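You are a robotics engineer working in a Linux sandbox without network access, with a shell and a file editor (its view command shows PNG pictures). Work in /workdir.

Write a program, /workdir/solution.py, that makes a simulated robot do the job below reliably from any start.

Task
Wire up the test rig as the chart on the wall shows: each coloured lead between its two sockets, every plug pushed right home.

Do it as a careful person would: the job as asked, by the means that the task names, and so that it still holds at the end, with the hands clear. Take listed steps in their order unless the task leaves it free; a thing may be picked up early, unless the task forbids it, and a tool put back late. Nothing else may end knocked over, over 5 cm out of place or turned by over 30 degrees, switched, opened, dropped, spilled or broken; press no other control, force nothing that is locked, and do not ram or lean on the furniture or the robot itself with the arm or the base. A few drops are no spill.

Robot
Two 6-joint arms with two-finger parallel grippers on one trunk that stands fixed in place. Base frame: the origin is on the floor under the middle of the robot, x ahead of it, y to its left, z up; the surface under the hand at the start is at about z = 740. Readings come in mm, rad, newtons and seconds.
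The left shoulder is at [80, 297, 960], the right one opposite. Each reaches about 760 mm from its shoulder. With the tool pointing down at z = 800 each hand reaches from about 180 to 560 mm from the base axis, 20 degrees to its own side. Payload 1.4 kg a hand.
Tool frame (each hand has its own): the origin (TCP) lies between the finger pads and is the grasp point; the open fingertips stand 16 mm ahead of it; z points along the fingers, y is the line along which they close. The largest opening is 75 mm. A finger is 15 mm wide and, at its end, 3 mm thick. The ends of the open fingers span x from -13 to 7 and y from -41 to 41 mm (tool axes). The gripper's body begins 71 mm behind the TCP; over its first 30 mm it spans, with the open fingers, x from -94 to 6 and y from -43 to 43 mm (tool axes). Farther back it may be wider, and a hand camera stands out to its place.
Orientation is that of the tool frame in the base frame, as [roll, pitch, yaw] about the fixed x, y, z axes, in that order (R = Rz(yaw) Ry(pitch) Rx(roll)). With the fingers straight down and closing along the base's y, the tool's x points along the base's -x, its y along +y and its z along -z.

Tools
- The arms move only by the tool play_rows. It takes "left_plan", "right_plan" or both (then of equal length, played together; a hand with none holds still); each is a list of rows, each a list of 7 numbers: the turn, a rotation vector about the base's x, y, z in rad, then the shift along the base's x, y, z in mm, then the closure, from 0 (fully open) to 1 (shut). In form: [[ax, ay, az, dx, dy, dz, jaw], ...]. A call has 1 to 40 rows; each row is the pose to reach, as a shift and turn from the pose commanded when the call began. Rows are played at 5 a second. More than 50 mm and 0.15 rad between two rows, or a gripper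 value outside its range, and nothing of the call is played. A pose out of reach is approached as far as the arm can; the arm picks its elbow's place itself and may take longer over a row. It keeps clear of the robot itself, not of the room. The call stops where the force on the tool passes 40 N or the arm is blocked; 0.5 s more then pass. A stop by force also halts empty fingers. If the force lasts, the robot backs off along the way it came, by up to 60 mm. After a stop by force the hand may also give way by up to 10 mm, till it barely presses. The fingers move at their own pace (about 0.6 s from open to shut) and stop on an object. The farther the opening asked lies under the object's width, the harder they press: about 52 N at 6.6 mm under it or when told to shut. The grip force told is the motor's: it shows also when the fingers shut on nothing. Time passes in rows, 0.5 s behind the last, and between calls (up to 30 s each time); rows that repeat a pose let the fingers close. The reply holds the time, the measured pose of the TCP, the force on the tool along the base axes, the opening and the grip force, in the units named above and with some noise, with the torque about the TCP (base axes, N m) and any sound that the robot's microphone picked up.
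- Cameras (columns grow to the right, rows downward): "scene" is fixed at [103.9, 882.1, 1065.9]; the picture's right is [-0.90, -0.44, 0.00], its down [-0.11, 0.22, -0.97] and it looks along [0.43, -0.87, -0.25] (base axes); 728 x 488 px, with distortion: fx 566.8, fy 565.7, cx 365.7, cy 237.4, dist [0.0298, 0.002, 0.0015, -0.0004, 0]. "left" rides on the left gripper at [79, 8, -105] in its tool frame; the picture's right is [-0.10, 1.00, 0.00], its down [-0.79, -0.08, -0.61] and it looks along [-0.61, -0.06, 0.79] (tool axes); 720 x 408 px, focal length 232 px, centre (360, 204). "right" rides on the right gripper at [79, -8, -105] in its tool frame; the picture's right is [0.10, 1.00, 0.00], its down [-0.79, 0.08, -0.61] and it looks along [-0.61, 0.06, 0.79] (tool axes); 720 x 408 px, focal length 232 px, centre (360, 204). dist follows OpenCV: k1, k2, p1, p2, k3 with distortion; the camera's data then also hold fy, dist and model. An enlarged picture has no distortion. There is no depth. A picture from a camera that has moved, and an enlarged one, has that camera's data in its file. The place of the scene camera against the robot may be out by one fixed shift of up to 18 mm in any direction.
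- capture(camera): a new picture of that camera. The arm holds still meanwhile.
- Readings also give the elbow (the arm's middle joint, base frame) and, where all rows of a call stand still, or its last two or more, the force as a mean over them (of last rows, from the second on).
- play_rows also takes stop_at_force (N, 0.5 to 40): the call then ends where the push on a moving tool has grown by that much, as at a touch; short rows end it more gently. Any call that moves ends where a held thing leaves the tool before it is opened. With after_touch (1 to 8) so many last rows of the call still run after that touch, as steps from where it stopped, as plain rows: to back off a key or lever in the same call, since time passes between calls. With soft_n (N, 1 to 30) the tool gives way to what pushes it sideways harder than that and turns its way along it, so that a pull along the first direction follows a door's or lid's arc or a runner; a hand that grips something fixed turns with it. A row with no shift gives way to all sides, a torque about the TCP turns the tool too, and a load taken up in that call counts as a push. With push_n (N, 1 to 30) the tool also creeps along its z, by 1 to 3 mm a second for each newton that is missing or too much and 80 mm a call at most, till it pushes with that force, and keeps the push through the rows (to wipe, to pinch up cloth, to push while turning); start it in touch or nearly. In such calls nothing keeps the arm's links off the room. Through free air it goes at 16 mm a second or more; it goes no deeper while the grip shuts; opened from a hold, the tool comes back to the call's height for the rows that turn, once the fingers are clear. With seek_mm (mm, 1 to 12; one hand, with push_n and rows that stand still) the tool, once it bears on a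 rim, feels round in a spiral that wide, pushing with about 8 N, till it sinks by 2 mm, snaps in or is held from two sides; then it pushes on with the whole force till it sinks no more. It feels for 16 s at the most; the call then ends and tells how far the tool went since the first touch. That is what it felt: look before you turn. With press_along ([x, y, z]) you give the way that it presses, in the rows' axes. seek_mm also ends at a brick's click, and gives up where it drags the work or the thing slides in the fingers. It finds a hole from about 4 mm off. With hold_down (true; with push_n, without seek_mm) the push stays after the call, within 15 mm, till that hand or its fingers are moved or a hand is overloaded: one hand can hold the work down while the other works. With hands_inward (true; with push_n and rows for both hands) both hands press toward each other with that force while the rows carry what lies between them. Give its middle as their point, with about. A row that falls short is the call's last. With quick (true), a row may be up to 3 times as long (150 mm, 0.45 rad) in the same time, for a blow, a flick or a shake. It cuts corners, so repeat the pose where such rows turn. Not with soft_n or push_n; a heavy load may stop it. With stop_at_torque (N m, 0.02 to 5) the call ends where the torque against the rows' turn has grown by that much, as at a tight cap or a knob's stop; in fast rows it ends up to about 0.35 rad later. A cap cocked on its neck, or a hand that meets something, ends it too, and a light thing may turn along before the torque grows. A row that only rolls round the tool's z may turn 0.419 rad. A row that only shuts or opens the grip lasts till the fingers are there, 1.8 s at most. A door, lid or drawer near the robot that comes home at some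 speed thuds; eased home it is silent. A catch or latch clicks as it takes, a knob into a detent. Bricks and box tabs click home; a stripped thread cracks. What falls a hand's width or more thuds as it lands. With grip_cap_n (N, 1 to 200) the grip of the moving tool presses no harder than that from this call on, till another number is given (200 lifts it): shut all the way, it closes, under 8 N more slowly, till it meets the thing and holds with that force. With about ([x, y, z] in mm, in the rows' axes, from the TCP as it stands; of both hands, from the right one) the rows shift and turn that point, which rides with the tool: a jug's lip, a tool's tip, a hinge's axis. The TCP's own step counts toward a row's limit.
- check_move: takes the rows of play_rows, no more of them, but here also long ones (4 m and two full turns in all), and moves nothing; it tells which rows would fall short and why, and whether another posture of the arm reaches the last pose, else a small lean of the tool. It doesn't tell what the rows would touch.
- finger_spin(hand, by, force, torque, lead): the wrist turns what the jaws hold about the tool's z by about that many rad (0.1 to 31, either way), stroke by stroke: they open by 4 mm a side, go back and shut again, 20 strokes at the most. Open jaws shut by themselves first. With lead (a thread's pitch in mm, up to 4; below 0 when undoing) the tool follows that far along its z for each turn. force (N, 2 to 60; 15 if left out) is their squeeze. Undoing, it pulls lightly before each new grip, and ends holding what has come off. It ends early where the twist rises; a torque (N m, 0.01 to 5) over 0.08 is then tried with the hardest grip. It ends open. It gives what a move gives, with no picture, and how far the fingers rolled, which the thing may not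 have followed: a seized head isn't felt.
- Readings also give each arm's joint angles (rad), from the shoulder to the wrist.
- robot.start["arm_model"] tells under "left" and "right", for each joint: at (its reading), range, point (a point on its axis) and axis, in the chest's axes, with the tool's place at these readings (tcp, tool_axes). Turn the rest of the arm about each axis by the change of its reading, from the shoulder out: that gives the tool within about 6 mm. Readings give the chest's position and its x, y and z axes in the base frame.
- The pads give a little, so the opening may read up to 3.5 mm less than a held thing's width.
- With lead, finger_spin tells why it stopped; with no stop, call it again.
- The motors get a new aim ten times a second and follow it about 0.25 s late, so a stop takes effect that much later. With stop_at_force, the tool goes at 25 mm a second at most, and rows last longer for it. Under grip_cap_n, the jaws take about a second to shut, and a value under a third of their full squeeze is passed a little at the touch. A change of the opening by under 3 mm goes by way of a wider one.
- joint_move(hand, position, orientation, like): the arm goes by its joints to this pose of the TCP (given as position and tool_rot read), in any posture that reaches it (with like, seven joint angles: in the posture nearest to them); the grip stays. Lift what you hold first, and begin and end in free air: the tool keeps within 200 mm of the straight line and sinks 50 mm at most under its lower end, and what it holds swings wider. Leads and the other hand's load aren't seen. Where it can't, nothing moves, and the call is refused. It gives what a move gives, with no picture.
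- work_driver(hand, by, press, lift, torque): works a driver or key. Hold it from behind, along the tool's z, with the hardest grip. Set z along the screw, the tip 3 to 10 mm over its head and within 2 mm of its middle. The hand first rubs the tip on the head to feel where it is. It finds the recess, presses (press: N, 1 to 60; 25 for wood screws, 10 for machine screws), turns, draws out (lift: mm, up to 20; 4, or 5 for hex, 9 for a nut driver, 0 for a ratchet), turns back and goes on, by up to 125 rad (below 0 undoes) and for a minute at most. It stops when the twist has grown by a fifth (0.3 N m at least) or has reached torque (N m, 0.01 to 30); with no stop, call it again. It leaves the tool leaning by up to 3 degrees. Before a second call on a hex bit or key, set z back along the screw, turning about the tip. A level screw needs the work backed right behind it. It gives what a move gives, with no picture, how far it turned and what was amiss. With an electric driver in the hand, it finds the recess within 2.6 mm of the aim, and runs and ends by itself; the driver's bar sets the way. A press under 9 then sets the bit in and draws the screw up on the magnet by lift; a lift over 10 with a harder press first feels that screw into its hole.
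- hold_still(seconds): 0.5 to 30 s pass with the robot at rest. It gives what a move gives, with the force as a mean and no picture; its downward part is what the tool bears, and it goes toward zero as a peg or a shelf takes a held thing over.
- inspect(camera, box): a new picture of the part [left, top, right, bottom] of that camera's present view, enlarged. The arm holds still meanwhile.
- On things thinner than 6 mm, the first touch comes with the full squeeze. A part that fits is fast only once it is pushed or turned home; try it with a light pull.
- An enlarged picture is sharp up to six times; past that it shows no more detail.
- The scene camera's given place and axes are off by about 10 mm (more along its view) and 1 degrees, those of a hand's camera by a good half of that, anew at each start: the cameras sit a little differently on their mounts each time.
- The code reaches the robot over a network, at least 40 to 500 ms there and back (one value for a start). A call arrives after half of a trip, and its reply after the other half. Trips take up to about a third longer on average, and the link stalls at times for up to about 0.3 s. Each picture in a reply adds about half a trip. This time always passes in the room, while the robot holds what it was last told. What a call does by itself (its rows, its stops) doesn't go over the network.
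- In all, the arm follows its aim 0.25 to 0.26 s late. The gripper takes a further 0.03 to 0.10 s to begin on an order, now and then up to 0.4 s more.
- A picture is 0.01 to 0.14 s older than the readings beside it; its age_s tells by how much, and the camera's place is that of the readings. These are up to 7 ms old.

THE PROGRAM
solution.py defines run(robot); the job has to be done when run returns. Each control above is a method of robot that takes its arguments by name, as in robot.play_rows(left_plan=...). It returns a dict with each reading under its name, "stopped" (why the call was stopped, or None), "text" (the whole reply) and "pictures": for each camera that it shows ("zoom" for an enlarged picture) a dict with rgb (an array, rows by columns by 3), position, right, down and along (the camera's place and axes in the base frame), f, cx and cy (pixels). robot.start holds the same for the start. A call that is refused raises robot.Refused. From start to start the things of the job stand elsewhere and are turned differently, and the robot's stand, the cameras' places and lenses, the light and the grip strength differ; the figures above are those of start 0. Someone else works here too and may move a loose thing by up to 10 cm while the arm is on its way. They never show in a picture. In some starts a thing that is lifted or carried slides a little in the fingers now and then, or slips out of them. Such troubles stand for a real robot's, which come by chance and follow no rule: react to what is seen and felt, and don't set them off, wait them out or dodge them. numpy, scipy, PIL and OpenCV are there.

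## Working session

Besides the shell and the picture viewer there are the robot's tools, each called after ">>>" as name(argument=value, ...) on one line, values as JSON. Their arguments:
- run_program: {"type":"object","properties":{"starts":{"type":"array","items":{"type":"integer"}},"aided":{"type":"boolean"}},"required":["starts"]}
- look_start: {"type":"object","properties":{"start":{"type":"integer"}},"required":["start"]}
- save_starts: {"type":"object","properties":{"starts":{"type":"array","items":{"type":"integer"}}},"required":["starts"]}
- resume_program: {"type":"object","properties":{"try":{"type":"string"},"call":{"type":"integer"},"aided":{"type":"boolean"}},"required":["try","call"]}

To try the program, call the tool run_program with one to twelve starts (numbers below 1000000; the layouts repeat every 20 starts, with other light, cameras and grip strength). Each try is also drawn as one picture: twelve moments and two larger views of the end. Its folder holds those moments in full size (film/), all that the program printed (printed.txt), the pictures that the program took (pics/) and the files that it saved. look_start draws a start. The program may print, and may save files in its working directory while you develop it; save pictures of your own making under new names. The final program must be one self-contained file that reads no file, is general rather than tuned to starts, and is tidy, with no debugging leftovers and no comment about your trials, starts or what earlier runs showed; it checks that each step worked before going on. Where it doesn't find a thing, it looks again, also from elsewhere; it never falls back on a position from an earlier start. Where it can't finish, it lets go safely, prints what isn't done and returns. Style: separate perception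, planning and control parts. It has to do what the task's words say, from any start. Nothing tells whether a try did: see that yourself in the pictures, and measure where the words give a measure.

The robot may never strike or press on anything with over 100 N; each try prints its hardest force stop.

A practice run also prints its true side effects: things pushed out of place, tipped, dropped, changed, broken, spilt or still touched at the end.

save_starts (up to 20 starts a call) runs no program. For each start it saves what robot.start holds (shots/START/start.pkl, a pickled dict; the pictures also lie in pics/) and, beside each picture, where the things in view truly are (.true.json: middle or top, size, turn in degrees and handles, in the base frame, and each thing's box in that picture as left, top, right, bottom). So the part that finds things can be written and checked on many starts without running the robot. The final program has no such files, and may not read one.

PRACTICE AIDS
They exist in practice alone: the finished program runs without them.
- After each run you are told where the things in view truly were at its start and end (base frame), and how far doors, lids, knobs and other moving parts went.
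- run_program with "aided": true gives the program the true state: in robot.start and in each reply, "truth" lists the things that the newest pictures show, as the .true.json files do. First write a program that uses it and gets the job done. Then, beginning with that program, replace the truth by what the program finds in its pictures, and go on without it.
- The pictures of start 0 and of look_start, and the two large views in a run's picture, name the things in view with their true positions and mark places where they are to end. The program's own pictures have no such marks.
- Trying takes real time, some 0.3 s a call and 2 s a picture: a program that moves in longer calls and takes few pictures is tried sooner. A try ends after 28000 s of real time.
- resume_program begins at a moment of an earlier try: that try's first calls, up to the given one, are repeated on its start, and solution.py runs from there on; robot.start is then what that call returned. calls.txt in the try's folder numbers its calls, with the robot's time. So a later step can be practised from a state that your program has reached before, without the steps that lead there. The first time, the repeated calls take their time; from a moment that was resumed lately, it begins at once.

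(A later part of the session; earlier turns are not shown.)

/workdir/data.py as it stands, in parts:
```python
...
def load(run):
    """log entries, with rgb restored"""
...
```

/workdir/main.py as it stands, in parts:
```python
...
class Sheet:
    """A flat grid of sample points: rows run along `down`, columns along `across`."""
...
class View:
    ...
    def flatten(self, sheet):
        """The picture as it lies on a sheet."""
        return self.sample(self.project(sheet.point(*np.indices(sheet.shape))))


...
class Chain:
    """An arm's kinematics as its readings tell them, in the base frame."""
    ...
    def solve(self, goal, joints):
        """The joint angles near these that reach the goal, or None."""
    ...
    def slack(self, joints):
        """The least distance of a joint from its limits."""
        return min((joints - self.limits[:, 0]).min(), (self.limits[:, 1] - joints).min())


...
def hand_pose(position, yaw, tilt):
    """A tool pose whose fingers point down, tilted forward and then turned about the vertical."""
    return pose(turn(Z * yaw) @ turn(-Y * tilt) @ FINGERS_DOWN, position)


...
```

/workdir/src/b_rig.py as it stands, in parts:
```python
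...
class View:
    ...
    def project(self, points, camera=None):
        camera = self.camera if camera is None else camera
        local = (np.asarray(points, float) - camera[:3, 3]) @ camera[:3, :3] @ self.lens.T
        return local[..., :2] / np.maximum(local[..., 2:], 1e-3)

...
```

>>> run_program(starts=[21,23,26,27,28,31,33,34], aided=true)

```text
start 21: the program crashed; ended at 55 s after 40 calls; force stops 0; side effects: none; picture: runs/011_start21/film.png
truly, at the start (base frame, mm): green test lead middle [320.0, 482.0, 742.0]; green test plug middle [421.0, 434.0, 746.0], turned -126.0 degrees; green test plug middle [397.0, 400.0, 746.0], turned -126.0 degrees; red test lead middle [381.0, 319.0, 742.0]; red test plug middle [489.0, 352.0, 746.0], turned -84.0 degrees; red test plug middle [493.0, 310.0, 746.0], turned -84.0 degrees; white test lead middle [332.0, 220.0, 742.0]; white test plug middle [439.0, 255.0, 746.0], turned -83.0 degrees; white test plug middle [444.0, 213.0, 746.0], turned -83.0 degrees; black test lead middle [342.0, 127.0, 742.0]; black test plug middle [450.0, 157.0, 746.0], turned -85.0 degrees; black test plug middle [453.0, 115.0, 746.0], turned -85.0 degrees; orange test lead middle [315.0, 68.0, 742.0]; orange test plug middle [427.0, 68.0, 746.0], turned -101.0 degrees; orange test plug middle [419.0, 27.0, 746.0], turned -101.0 degrees; yellow test lead middle [349.0, -16.0, 742.0]
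truly, at the end (base frame, mm): green test lead middle [320.0, 482.0, 742.0]; green test plug middle [421.0, 434.0, 746.0], turned -126.0 degrees; green test plug middle [397.0, 400.0, 746.0], turned -126.0 degrees; red test lead middle [381.0, 319.0, 742.0]; red test plug middle [489.0, 352.0, 746.0], turned -84.0 degrees; red test plug middle [493.0, 310.0, 746.0], turned -84.0 degrees; white test lead middle [332.0, 220.0, 742.0]; white test plug middle [439.0, 255.0, 746.0], turned -83.0 degrees; white test plug middle [444.0, 213.0, 746.0], turned -83.0 degrees; black test lead middle [342.0, 127.0, 742.0]; black test plug middle [450.0, 157.0, 746.0], turned -85.0 degrees; black test plug middle [453.0, 115.0, 746.0], turned -85.0 degrees; orange test lead middle [315.0, 68.0, 742.0]; orange test plug middle [427.0, 68.0, 746.0], turned -101.0 degrees; orange test plug middle [419.0, 27.0, 746.0], turned -101.0 degrees; yellow test lead middle [349.0, -16.0, 742.0]
Traceback (most recent call last):
  File "solution.py", line 15, in run
    a.move(hand_pose((-180,y,195),0,np.radians(5)),pace=45);v=a.snap();add('bench',a,v,locate(a,v,panel))
    ~~~~~~^^^^^^^^^^^^^^^^^^^^^^^^^^^^^^^^^^^^^^^^^^^^^^^^^
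  File "/workdir/main.py", line 653, in move
    path = self.path(goals, pace)
  File "/workdir/main.py", line 623, in path
    raise Trouble(f"the {self.side} arm does not reach {goal[:3, 3].round()}")
main.Trouble: the right arm does not reach [-180. -178.  195.]

start 23: the program ran to its end; ended at 71 s after 47 calls; force stops 0; side effects: none; picture: runs/011_start23/film.png
truly, at the start (base frame, mm): green test lead middle [387.0, 285.0, 742.0]; green test plug middle [493.0, 320.0, 746.0], turned -82.0 degrees; green test plug middle [499.0, 278.0, 746.0], turned -82.0 degrees; red test lead middle [393.0, 220.0, 742.0]; red test plug middle [503.0, 238.0, 746.0], turned -92.0 degrees; red test plug middle [502.0, 196.0, 746.0], turned -92.0 degrees; white test lead middle [373.0, 106.0, 742.0]; white test plug middle [477.0, 147.0, 746.0], turned -80.0 degrees; white test plug middle [485.0, 105.0, 746.0], turned -80.0 degrees; black test lead middle [332.0, 48.0, 742.0]; black test plug middle [442.0, 69.0, 746.0], turned -90.0 degrees; black test plug middle [442.0, 27.0, 746.0], turned -90.0 degrees; orange test lead middle [330.0, -22.0, 742.0]; orange test plug middle [442.0, -31.0, 746.0], turned -105.0 degrees; orange test plug middle [430.0, -71.0, 746.0], turned -105.0 degrees; yellow test lead middle [345.0, -134.0, 742.0]
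truly, at the end (base frame, mm): green test lead middle [387.0, 285.0, 742.0]; green test plug middle [493.0, 320.0, 746.0], turned -82.0 degrees; green test plug middle [499.0, 278.0, 746.0], turned -82.0 degrees; red test lead middle [393.0, 220.0, 742.0]; red test plug middle [503.0, 238.0, 746.0], turned -92.0 degrees; red test plug middle [502.0, 196.0, 746.0], turned -92.0 degrees; white test lead middle [373.0, 106.0, 742.0]; white test plug middle [477.0, 147.0, 746.0], turned -80.0 degrees; white test plug middle [485.0, 105.0, 746.0], turned -80.0 degrees; black test lead middle [332.0, 48.0, 742.0]; black test plug middle [442.0, 69.0, 746.0], turned -90.0 degrees; black test plug middle [442.0, 27.0, 746.0], turned -90.0 degrees; orange test lead middle [330.0, -22.0, 742.0]; orange test plug middle [442.0, -31.0, 746.0], turned -105.0 degrees; orange test plug middle [430.0, -71.0, 746.0], turned -105.0 degrees; yellow test lead middle [345.0, -134.0, 742.0]

start 26: the program crashed; ended at 55 s after 40 calls; force stops 0; side effects: none; picture: runs/011_start26/film.png
truly, at the start (base frame, mm): green test lead middle [368.0, 435.0, 742.0]; green test plug middle [478.0, 458.0, 746.0], turned -89.0 degrees; green test plug middle [479.0, 416.0, 746.0], turned -89.0 degrees; red test lead middle [378.0, 348.0, 742.0]; red test plug middle [487.0, 373.0, 746.0], turned -88.0 degrees; red test plug middle [489.0, 331.0, 746.0], turned -88.0 degrees; white test lead middle [362.0, 254.0, 742.0]; white test plug middle [474.0, 254.0, 746.0], turned -101.0 degrees; white test plug middle [467.0, 213.0, 746.0], turned -101.0 degrees; black test lead middle [392.0, 163.0, 743.0]; black test plug middle [503.0, 165.0, 746.0], turned -100.0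 degrees; black test plug middle [495.0, 124.0, 746.0], turned -100.0 degrees; orange test lead middle [270.0, 142.0, 742.0]; orange test plug middle [382.0, 145.0, 746.0], turned -100.0 degrees; orange test plug middle [375.0, 103.0, 746.0], turned -100.0 degrees; yellow test lead middle [364.0, 7.0, 742.0]
truly, at the end (base frame, mm): green test lead middle [368.0, 435.0, 742.0]; green test plug middle [478.0, 458.0, 746.0], turned -89.0 degrees; green test plug middle [479.0, 416.0, 746.0], turned -89.0 degrees; red test lead middle [378.0, 348.0, 742.0]; red test plug middle [487.0, 373.0, 746.0], turned -88.0 degrees; red test plug middle [489.0, 331.0, 746.0], turned -88.0 degrees; white test lead middle [362.0, 254.0, 742.0]; white test plug middle [474.0, 254.0, 746.0], turned -101.0 degrees; white test plug middle [467.0, 213.0, 746.0], turned -101.0 degrees; black test lead middle [392.0, 163.0, 743.0]; black test plug middle [503.0, 165.0, 746.0], turned -100.0 degrees; black test plug middle [495.0, 124.0, 746.0], turned -100.0 degrees; orange test lead middle [270.0, 142.0, 742.0]; orange test plug middle [382.0, 145.0, 746.0], turned -100.0 degrees; orange test plug middle [375.0, 103.0, 746.0], turned -100.0 degrees; yellow test lead middle [364.0, 7.0, 742.0]
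Traceback (most recent call last):
  File "solution.py", line 15, in run
    a.move(hand_pose((-180,y,195),0,np.radians(5)),pace=45);v=a.snap();add('bench',a,v,locate(a,v,panel))
    ~~~~~~^^^^^^^^^^^^^^^^^^^^^^^^^^^^^^^^^^^^^^^^^^^^^^^^^
  File "/workdir/main.py", line 653, in move
    path = self.path(goals, pace)
  File "/workdir/main.py", line 623, in path
    raise Trouble(f"the {self.side} arm does not reach {goal[:3, 3].round()}")
main.Trouble: the right arm does not reach [-179. -206.  195.]

start 27: the program ran to its end; ended at 68 s after 47 calls; force stops 0; side effects: none; picture: runs/011_start27/film.png
truly, at the start (base frame, mm): green test lead middle [344.0, 315.0, 744.0]; green test plug middle [432.0, 383.0, 746.0], turned -63.0 degrees; green test plug middle [451.0, 346.0, 746.0], turned -63.0 degrees; red test lead middle [361.0, 261.0, 742.0]; red test plug middle [470.0, 284.0, 746.0], turned -86.0 degrees; red test plug middle [472.0, 242.0, 746.0], turned -89.0 degrees; white test lead middle [370.0, 176.0, 742.0]; white test plug middle [485.0, 195.0, 746.0], turned -87.0 degrees; white test plug middle [474.0, 158.0, 746.0], turned -88.0 degrees; black test lead middle [327.0, 110.0, 742.0]; black test plug middle [426.0, 118.0, 746.0], turned -106.0 degrees; black test plug middle [443.0, 74.0, 746.0], turned -103.0 degrees; orange test lead middle [369.0, -4.0, 742.0]; orange test plug middle [479.0, 15.0, 746.0], turned -91.0 degrees; orange test plug middle [478.0, -27.0, 746.0], turned -91.0 degrees; yellow test lead middle [375.0, -86.0, 742.0]
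truly, at the end (base frame, mm): green test lead middle [344.0, 315.0, 744.0]; green test plug middle [432.0, 383.0, 746.0], turned -63.0 degrees; green test plug middle [451.0, 346.0, 746.0], turned -63.0 degrees; red test lead middle [361.0, 261.0, 742.0]; red test plug middle [470.0, 284.0, 746.0], turned -86.0 degrees; red test plug middle [472.0, 242.0, 746.0], turned -89.0 degrees; white test lead middle [370.0, 176.0, 742.0]; white test plug middle [485.0, 195.0, 746.0], turned -87.0 degrees; white test plug middle [474.0, 158.0, 746.0], turned -88.0 degrees; black test lead middle [327.0, 110.0, 742.0]; black test plug middle [426.0, 118.0, 746.0], turned -106.0 degrees; black test plug middle [443.0, 74.0, 746.0], turned -103.0 degrees; orange test lead middle [369.0, -4.0, 742.0]; orange test plug middle [479.0, 15.0, 746.0], turned -91.0 degrees; orange test plug middle [478.0, -27.0, 746.0], turned -91.0 degrees; yellow test lead middle [375.0, -86.0, 742.0]

start 28: the program ran to its end; ended at 80 s after 47 calls; force stops 0; side effects: none; picture: runs/011_start28/film.png
truly, at the start (base frame, mm): green test lead middle [330.0, 414.0, 742.0]; green test plug middle [438.0, 387.0, 746.0], turned -115.0 degrees; green test plug middle [421.0, 349.0, 746.0], turned -115.0 degrees; red test lead middle [377.0, 311.0, 742.0]; red test plug middle [488.0, 302.0, 746.0], turned -105.0 degrees; red test plug middle [477.0, 262.0, 746.0], turned -105.0 degrees; white test lead middle [356.0, 202.0, 742.0]; white test plug middle [468.0, 204.0, 746.0], turned -100.0 degrees; white test plug middle [460.0, 163.0, 746.0], turned -100.0 degrees; black test lead middle [315.0, 123.0, 742.0]; black test plug middle [427.0, 119.0, 746.0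], turned -103.0 degrees; black test plug middle [417.0, 78.0, 746.0], turned -103.0 degrees; orange test lead middle [365.0, 5.0, 742.0]; orange test plug middle [474.0, 31.0, 746.0], turned -87.0 degrees; orange test plug middle [476.0, -11.0, 746.0], turned -87.0 degrees; yellow test lead middle [379.0, -64.0, 742.0]
truly, at the end (base frame, mm): green test lead middle [330.0, 414.0, 742.0]; green test plug middle [438.0, 387.0, 746.0], turned -115.0 degrees; green test plug middle [421.0, 349.0, 746.0], turned -115.0 degrees; red test lead middle [377.0, 311.0, 742.0]; red test plug middle [488.0, 302.0, 746.0], turned -105.0 degrees; red test plug middle [477.0, 262.0, 746.0], turned -105.0 degrees; white test lead middle [356.0, 202.0, 742.0]; white test plug middle [468.0, 204.0, 746.0], turned -100.0 degrees; white test plug middle [460.0, 163.0, 746.0], turned -100.0 degrees; black test lead middle [315.0, 123.0, 742.0]; black test plug middle [427.0, 119.0, 746.0], turned -103.0 degrees; black test plug middle [417.0, 78.0, 746.0], turned -103.0 degrees; orange test lead middle [365.0, 5.0, 742.0]; orange test plug middle [474.0, 31.0, 746.0], turned -87.0 degrees; orange test plug middle [476.0, -11.0, 746.0], turned -87.0 degrees; yellow test lead middle [379.0, -64.0, 742.0]

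start 31: the program ran to its end; ended at 73 s after 49 calls; force stops 0; side effects: none; picture: runs/011_start31/film.png
truly, at the start (base frame, mm): green test lead middle [344.0, 405.0, 742.0]; green test plug middle [456.0, 393.0, 746.0], turned -107.0 degrees; green test plug middle [444.0, 353.0, 746.0], turned -107.0 degrees; red test lead middle [310.0, 243.0, 742.0]; red test plug middle [422.0, 241.0, 746.0], turned -102.0 degrees; red test plug middle [414.0, 200.0, 746.0], turned -102.0 degrees; white test lead middle [282.0, 115.0, 742.0]; white test plug middle [388.0, 151.0, 746.0], turned -82.0 degrees; white test plug middle [394.0, 109.0, 746.0], turned -82.0 degrees; black test lead middle [339.0, 55.0, 742.0]; black test plug middle [450.0, 68.0, 746.0], turned -94.0 degrees; black test plug middle [447.0, 26.0, 746.0], turned -94.0 degrees; orange test lead middle [265.0, 15.0, 742.0]; orange test plug middle [376.0, 3.0, 746.0], turned -107.0 degrees; orange test plug middle [364.0, -38.0, 746.0], turned -107.0 degrees; yellow test lead middle [316.0, -108.0, 742.0]
truly, at the end (base frame, mm): green test lead middle [344.0, 405.0, 742.0]; green test plug middle [456.0, 393.0, 746.0], turned -107.0 degrees; green test plug middle [444.0, 353.0, 746.0], turned -107.0 degrees; red test lead middle [310.0, 243.0, 742.0]; red test plug middle [422.0, 241.0, 746.0], turned -102.0 degrees; red test plug middle [414.0, 200.0, 746.0], turned -102.0 degrees; white test lead middle [282.0, 115.0, 742.0]; white test plug middle [388.0, 151.0, 746.0], turned -82.0 degrees; white test plug middle [394.0, 109.0, 746.0], turned -82.0 degrees; black test lead middle [339.0, 55.0, 742.0]; black test plug middle [450.0, 68.0, 746.0], turned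 -94.0 degrees; black test plug middle [447.0, 26.0, 746.0], turned -94.0 degrees; orange test lead middle [265.0, 15.0, 742.0]; orange test plug middle [376.0, 3.0, 746.0], turned -107.0 degrees; orange test plug middle [364.0, -38.0, 746.0], turned -107.0 degrees; yellow test lead middle [316.0, -108.0, 742.0]

start 33: the program ran to its end; ended at 95 s after 49 calls; force stops 0; side effects: none; picture: runs/011_start33/film.png
truly, at the start (base frame, mm): green test lead middle [346.0, 424.0, 742.0]; green test plug middle [453.0, 389.0, 746.0], turned -119.0 degrees; green test plug middle [432.0, 352.0, 746.0], turned -119.0 degrees; red test lead middle [364.0, 283.0, 742.0]; red test plug middle [473.0, 307.0, 746.0], turned -89.0 degrees; red test plug middle [474.0, 265.0, 746.0], turned -89.0 degrees; white test lead middle [369.0, 181.0, 742.0]; white test plug middle [475.0, 218.0, 746.0], turned -82.0 degrees; white test plug middle [481.0, 176.0, 746.0], turned -82.0 degrees; black test lead middle [325.0, 94.0, 742.0]; black test plug middle [434.0, 117.0, 746.0], turned -89.0 degrees; black test plug middle [435.0, 75.0, 746.0], turned -89.0 degrees; orange test lead middle [330.0, -4.0, 742.0]; orange test plug middle [438.0, 26.0, 746.0], turned -85.0 degrees; orange test plug middle [441.0, -15.0, 746.0], turned -85.0 degrees; yellow test lead middle [310.0, -89.0, 742.0]
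truly, at the end (base frame, mm): green test lead middle [346.0, 424.0, 742.0]; green test plug middle [453.0, 389.0, 746.0], turned -119.0 degrees; green test plug middle [432.0, 352.0, 746.0], turned -119.0 degrees; red test lead middle [364.0, 283.0, 742.0]; red test plug middle [473.0, 307.0, 746.0], turned -89.0 degrees; red test plug middle [474.0, 265.0, 746.0], turned -89.0 degrees; white test lead middle [369.0, 181.0, 742.0]; white test plug middle [475.0, 218.0, 746.0], turned -82.0 degrees; white test plug middle [481.0, 176.0, 746.0], turned -82.0 degrees; black test lead middle [325.0, 94.0, 742.0]; black test plug middle [434.0, 117.0, 746.0], turned -89.0 degrees; black test plug middle [435.0, 75.0, 746.0], turned -89.0 degrees; orange test lead middle [330.0, -4.0, 742.0]; orange test plug middle [438.0, 26.0, 746.0], turned -85.0 degrees; orange test plug middle [441.0, -15.0, 746.0], turned -85.0 degrees; yellow test lead middle [310.0, -89.0, 742.0]

start 34: the program crashed; ended at 64 s after 40 calls; force stops 0; side effects: none; picture: runs/011_start34/film.png
truly, at the start (base frame, mm): green test lead middle [287.0, 401.0, 742.0]; green test plug middle [397.0, 418.0, 746.0], turned -92.0 degrees; green test plug middle [396.0, 376.0, 746.0], turned -92.0 degrees; red test lead middle [373.0, 364.0, 743.0]; red test plug middle [484.0, 365.0, 746.0], turned -100.0 degrees; red test plug middle [477.0, 324.0, 746.0], turned -100.0 degrees; white test lead middle [391.0, 286.0, 742.0]; white test plug middle [500.0, 261.0, 746.0], turned -114.0 degrees; white test plug middle [483.0, 222.0, 746.0], turned -114.0 degrees; black test lead middle [329.0, 141.0, 742.0]; black test plug middle [436.0, 174.0, 746.0], turned -84.0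 degrees; black test plug middle [440.0, 132.0, 746.0], turned -84.0 degrees; orange test lead middle [350.0, 44.0, 742.0]; orange test plug middle [460.0, 64.0, 746.0], turned -90.0 degrees; orange test plug middle [459.0, 22.0, 746.0], turned -90.0 degrees; yellow test lead middle [290.0, -62.0, 742.0]
truly, at the end (base frame, mm): green test lead middle [287.0, 401.0, 742.0]; green test plug middle [397.0, 418.0, 746.0], turned -92.0 degrees; green test plug middle [396.0, 376.0, 746.0], turned -92.0 degrees; red test lead middle [373.0, 364.0, 743.0]; red test plug middle [484.0, 365.0, 746.0], turned -100.0 degrees; red test plug middle [477.0, 324.0, 746.0], turned -100.0 degrees; white test lead middle [391.0, 286.0, 742.0]; white test plug middle [500.0, 261.0, 746.0], turned -114.0 degrees; white test plug middle [483.0, 222.0, 746.0], turned -114.0 degrees; black test lead middle [329.0, 141.0, 742.0]; black test plug middle [436.0, 174.0, 746.0], turned -84.0 degrees; black test plug middle [440.0, 132.0, 746.0], turned -84.0 degrees; orange test lead middle [350.0, 44.0, 742.0]; orange test plug middle [460.0, 64.0, 746.0], turned -90.0 degrees; orange test plug middle [459.0, 22.0, 746.0], turned -90.0 degrees; yellow test lead middle [290.0, -62.0, 742.0]
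Traceback (most recent call last):
  File "solution.py", line 15, in run
    a.move(hand_pose((-180,y,195),0,np.radians(5)),pace=45);v=a.snap();add('bench',a,v,locate(a,v,panel))
    ~~~~~~^^^^^^^^^^^^^^^^^^^^^^^^^^^^^^^^^^^^^^^^^^^^^^^^^
  File "/workdir/main.py", line 653, in move
    path = self.path(goals, pace)
  File "/workdir/main.py", line 623, in path
    raise Trouble(f"the {self.side} arm does not reach {goal[:3, 3].round()}")
main.Trouble: the right arm does not reach [-180. -188.  196.]
```

```bash
cd /workdir; cat > an6.py <<'E'
import pickle
from main import *
st=pickle.load(open('shots/0/start.pkl','rb'));ch=Chain(st,'left');print(np.degrees(ch.limits).round().T)
def ok(p,yaw,tilt):
    g=hand_pose(p,np.radians(yaw),np.radians(tilt))
    q0=np.array([np.arctan2(p[1]-297,p[0]-80),.5,1.8,.3,1.57,0]);q0[0]=q0[0]*np.sign(ch.axes[0][2])
    q=ch.solve(g,q0)
    return '.' if q is None else '#' if ch.slack(q)>.05 else str(np.argmin(np.minimum(q-ch.limits[:,0],ch.limits[:,1]-q))+1)
ys=range(600,-261,-40)
for group in (((757,0,40),(792,0,40),(900,0,40),(935,0,5)),((757,40,40),(757,-40,40),(757,80,40),(757,-80,40)),((757,0,0),(757,90,0),(757,-90,0),(757,0,20)),((935,0,20),(900,0,10),(900,-20,10),(830,0,40))):
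    print('    '+''.join(f'{str(g):26}' for g in group))
    for x in range(520,179,-40):
        print(x,*[''.join(ok((x,y,z),yaw,t)+('|' if y==0 else '') for y in ys)+'  ' for z,yaw,t in group])
E
python3 an6.py
```

```text
[[-148.  -88.    2.  -88.    2. -118.]
 [ 173.  118.  175.   88.  178.  118.]]
    (757, 0, 40)              (792, 0, 40)              (900, 0, 40)              (935, 0, 5)               
520 ################|###...   ################|##....   ################|##....   ......4444......|......  
480 ################|###...   ################|###...   ################|###...   ...4########4...|......  
440 ################|####..   ################|####..   ################|###...   .4############4.|......  
400 ################|####..   ################|####..   ################|####..   ################|......  
360 ################|#####.   ################|#####.   ################|####..   ################|#.....  
320 ################|#####.   ################|#####.   ################|####..   ################|#4....  
280 ######3333######|#####.   #######33#######|#####.   ################|#####.   ################|##4...  
240 #####333333#####|#####.   ######3333######|#####.   ################|#####.   ################|###...  
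200 #####33..33#####|#####.   #####333333#####|#####.   ################|#####.   ################|###...  
    (757, 40, 40)             (757, -40, 40)            (757, 80, 40)             (757, -80, 40)            
520 ################|......   ################|####..   ############4...|......   ...4############|###...  
480 ################|#.....   ################|#####.   ############66..|......   ..66############|####..  
440 ################|#.....   ################|#####.   ###########6666.|......   .6666###########|#####.  
400 ################|##....   ################|######   ###########66666|......   66666###########|######  
360 ################|##....   ################|######   ##########666666|......   666666##########|######  
320 ################|###...   ################|######   ##########666666|6.....   666666##########|######  
280 ################|##6...   ################|######   #########6666666|6.....   6666666#########|######  
240 ####3333#######6|666...   6#######3333####|######   #########6666666|66....   6666666#########|######  
200 ###333333####666|666...   666####333333###|######   ####33##66666666|66....   66666666##33####|######  
    (757, 0, 0)               (757, 90, 0)              (757, -90, 0)             (757, 0, 20)              
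520 ....########....|......   ..############66|......   66############..|......   ################|......  
480 .##############.|......   .#############66|6.....   66#############.|......   ################|#.....  
440 ################|......   ##############66|666...   66##############|......   ################|##....  
400 ################|#.....   #############666|666...   666#############|#.....   ################|###...  
360 ################|##....   #############666|6666..   666#############|##....   ################|####..  
320 ################|###...   ############6666|66666.   6666############|###...   ################|####..  
280 ################|####..   ############6666|66666.   6666############|###...   ################|#####.  
240 ################|####..   ###########66666|666666   66666###########|###...   ################|#####.  
200 ################|#####.   ###########66666|666666   66666###########|####..   #######33#######|#####.  
    (935, 0, 20)              (900, 0, 10)              (900, -20, 10)            (830, 0, 40)              
520 ..############..|......   ...##########...|......   ...##########...|......   ################|##....  
480 ################|......   .##############.|......   .##############.|......   ################|###...  
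440 ################|#.....   ################|......   ################|......   ################|####..  
400 ################|##....   ################|#.....   ################|#.....   ################|####..  
360 ################|##....   ################|##....   ################|##....   ################|#####.  
320 ################|###...   ################|###...   ################|###...   ################|#####.  
280 ################|###...   ################|###...   ################|###...   ################|#####.  
240 ################|###4..   ################|####..   ################|####..   #######33#######|#####.  
200 ################|####..   ################|####..   ################|####..   ######3333######|#####.  
```

```bash
cd /workdir; cat > vw.py <<'E'
import pickle,glob,cv2,numpy as np
from main import *
def views(pat='runs/011*'):
    for r in sorted(glob.glob(pat)):
        out,truth,sl,sr=pickle.load(open(r+'/views.pkl','rb'))
        for kind,side,v,n,tool,ex in out:
            v.rgb=v.rgb.astype(np.float32);v.kind,v.side,v.n,v.tool,v.ex,v.run=kind,side,n,tool,ex,r[-2:];v.truth=truth;yield v
def grid(ims,cols,out='v/m.png',scale=1):
    h=max(i.shape[0] for i in ims);w=max(i.shape[1] for i in ims);rows=-(-len(ims)//cols)
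    M=np.zeros((rows*h,cols*w,3),np.uint8)
    for k,i in enumerate(ims):
        i=np.nan_to_num(i);i=np.dstack([i]*3) if i.ndim==2 else i
        M[k//cols*h:k//cols*h+i.shape[0],k%cols*w:k%cols*w+i.shape[1]]=np.clip(i,0,255)
    cv2.imwrite(out,cv2.resize(M,None,fx=scale,fy=scale,interpolation=cv2.INTER_AREA)[...,::-1])
E
python3 - <<'E'
from vw import *
V=list(views())
print([(v.run,v.kind[:2],v.n) for v in V if v.kind in('bench','close')])
ims=[]
for v in V:
    if v.kind=='bench' and v.run in('21','27','31','33'):
        ims.append(v.flatten(Sheet(np.array([20,330,6.]),-X,-Y,(330,840))))
grid(ims,3,scale=.62)
E
```

```text
[('21', 'be', 5), ('21', 'be', 25), ('21', 'cl', 9), ('21', 'cl', 30), ('21', 'cl', 19), ('21', 'be', 32), ('23', 'be', 11), ('23', 'be', 0), ('23', 'cl', 5), ('23', 'cl', 22), ('23', 'cl', 9), ('23', 'be', 11), ('23', 'be', 16), ('23', 'cl', 9), ('26', 'be', 25), ('26', 'be', 26), ('26', 'cl', 20), ('26', 'cl', 26), ('26', 'cl', 20), ('26', 'be', 13), ('27', 'be', 23), ('27', 'be', 27), ('27', 'cl', 19), ('27', 'cl', 24), ('27', 'cl', 25), ('27', 'be', 12), ('27', 'be', 5), ('27', 'cl', 17), ('28', 'be', 25), ('28', 'be', 26), ('28', 'cl', 23), ('28', 'cl', 27), ('28', 'cl', 31), ('28', 'be', 28), ('28', 'be', 23), ('28', 'cl', 14), ('31', 'be', 27), ('31', 'be', 30), ('31', 'cl', 20), ('31', 'cl', 34), ('31', 'cl', 33), ('31', 'be', 34), ('31', 'be', 25), ('31', 'cl', 23), ('33', 'be', 18), ('33', 'be', 0), ('33', 'cl', 0), ('33', 'cl', 28), ('33', 'cl', 10), ('33', 'be', 14), ('33', 'be', 12), ('33', 'cl', 15), ('34', 'be', 0), ('34', 'be', 0), ('34', 'cl', 4), ('34', 'cl', 26), ('34', 'cl', 15), ('34', 'be', 12)]
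```

View /workdir/v/m.png

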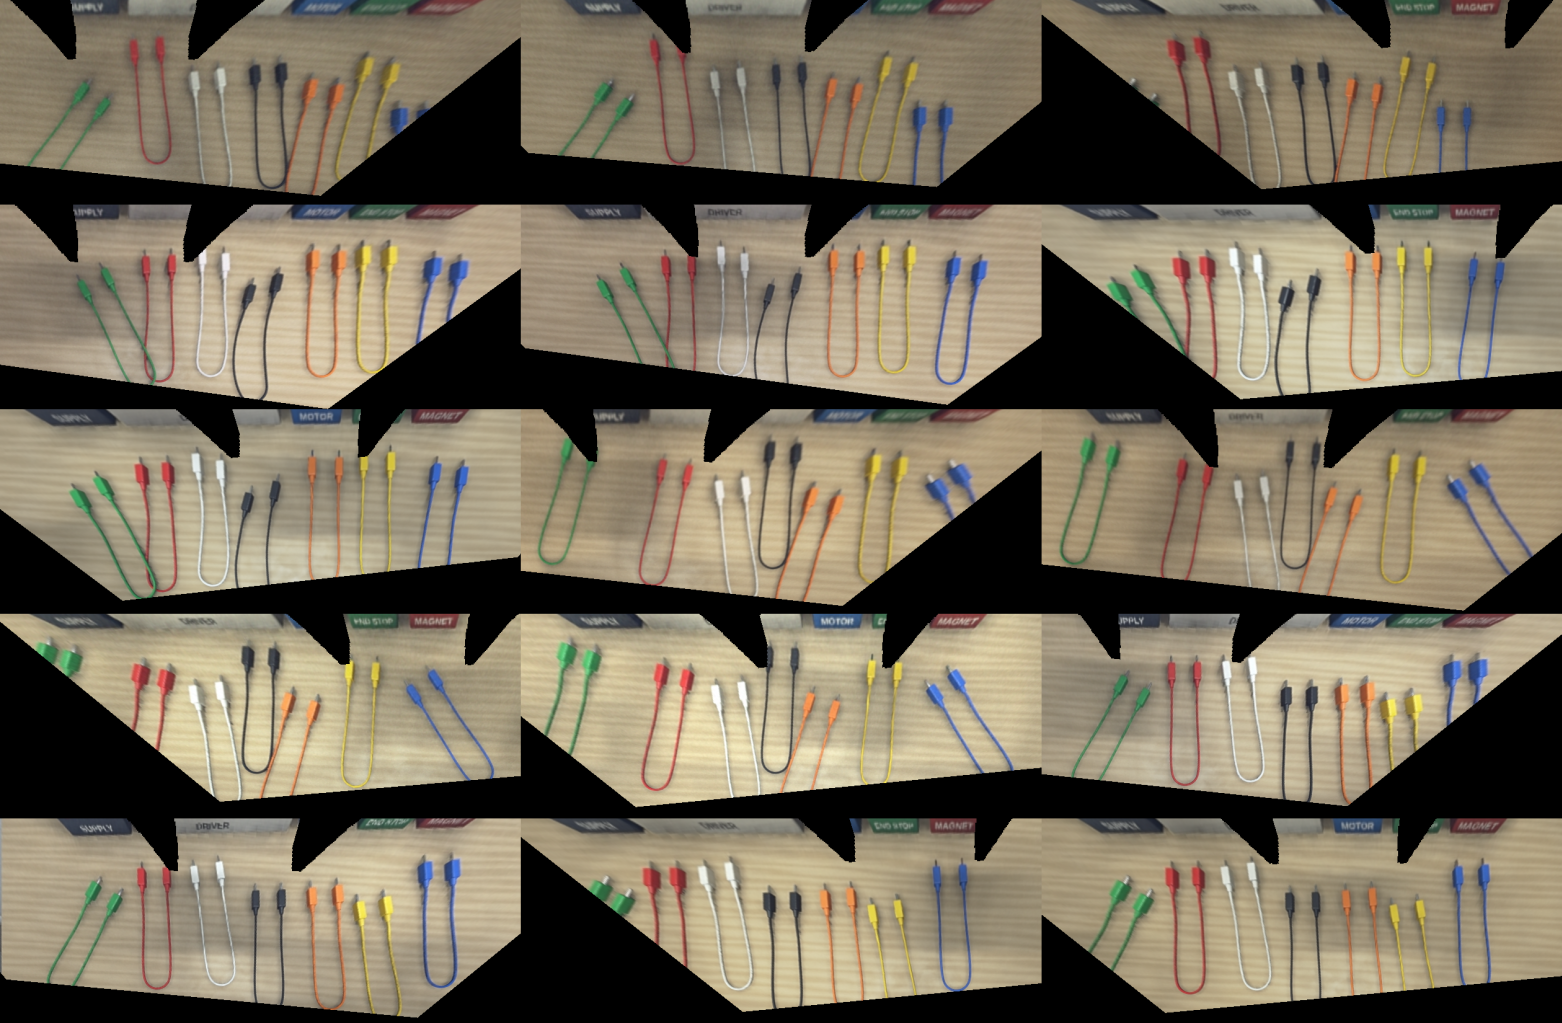

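```bash
cd /workdir; python3 - <<'E'
from vw import *
V=list(views())
ims=[]
for v in V:
    if v.kind in('close','bench') and v.n<10:
        im=v.rgb.copy()
        for p in v.project(SOCKETS): cv2.circle(im,tuple(int(round(x)) for x in p),2,(255,0,255),-1)
        cv2.putText(im,f'{v.run} {v.side} {v.n}',(5,20),0,.7,(255,255,0),2);ims.append(im)
print(len(ims));grid(ims[:12],3,scale=.72)
grid([v.rgb for v in V if v.kind=='zoom'][:16],4,'v/n.png',scale=.5)
E
```

```text
12
```

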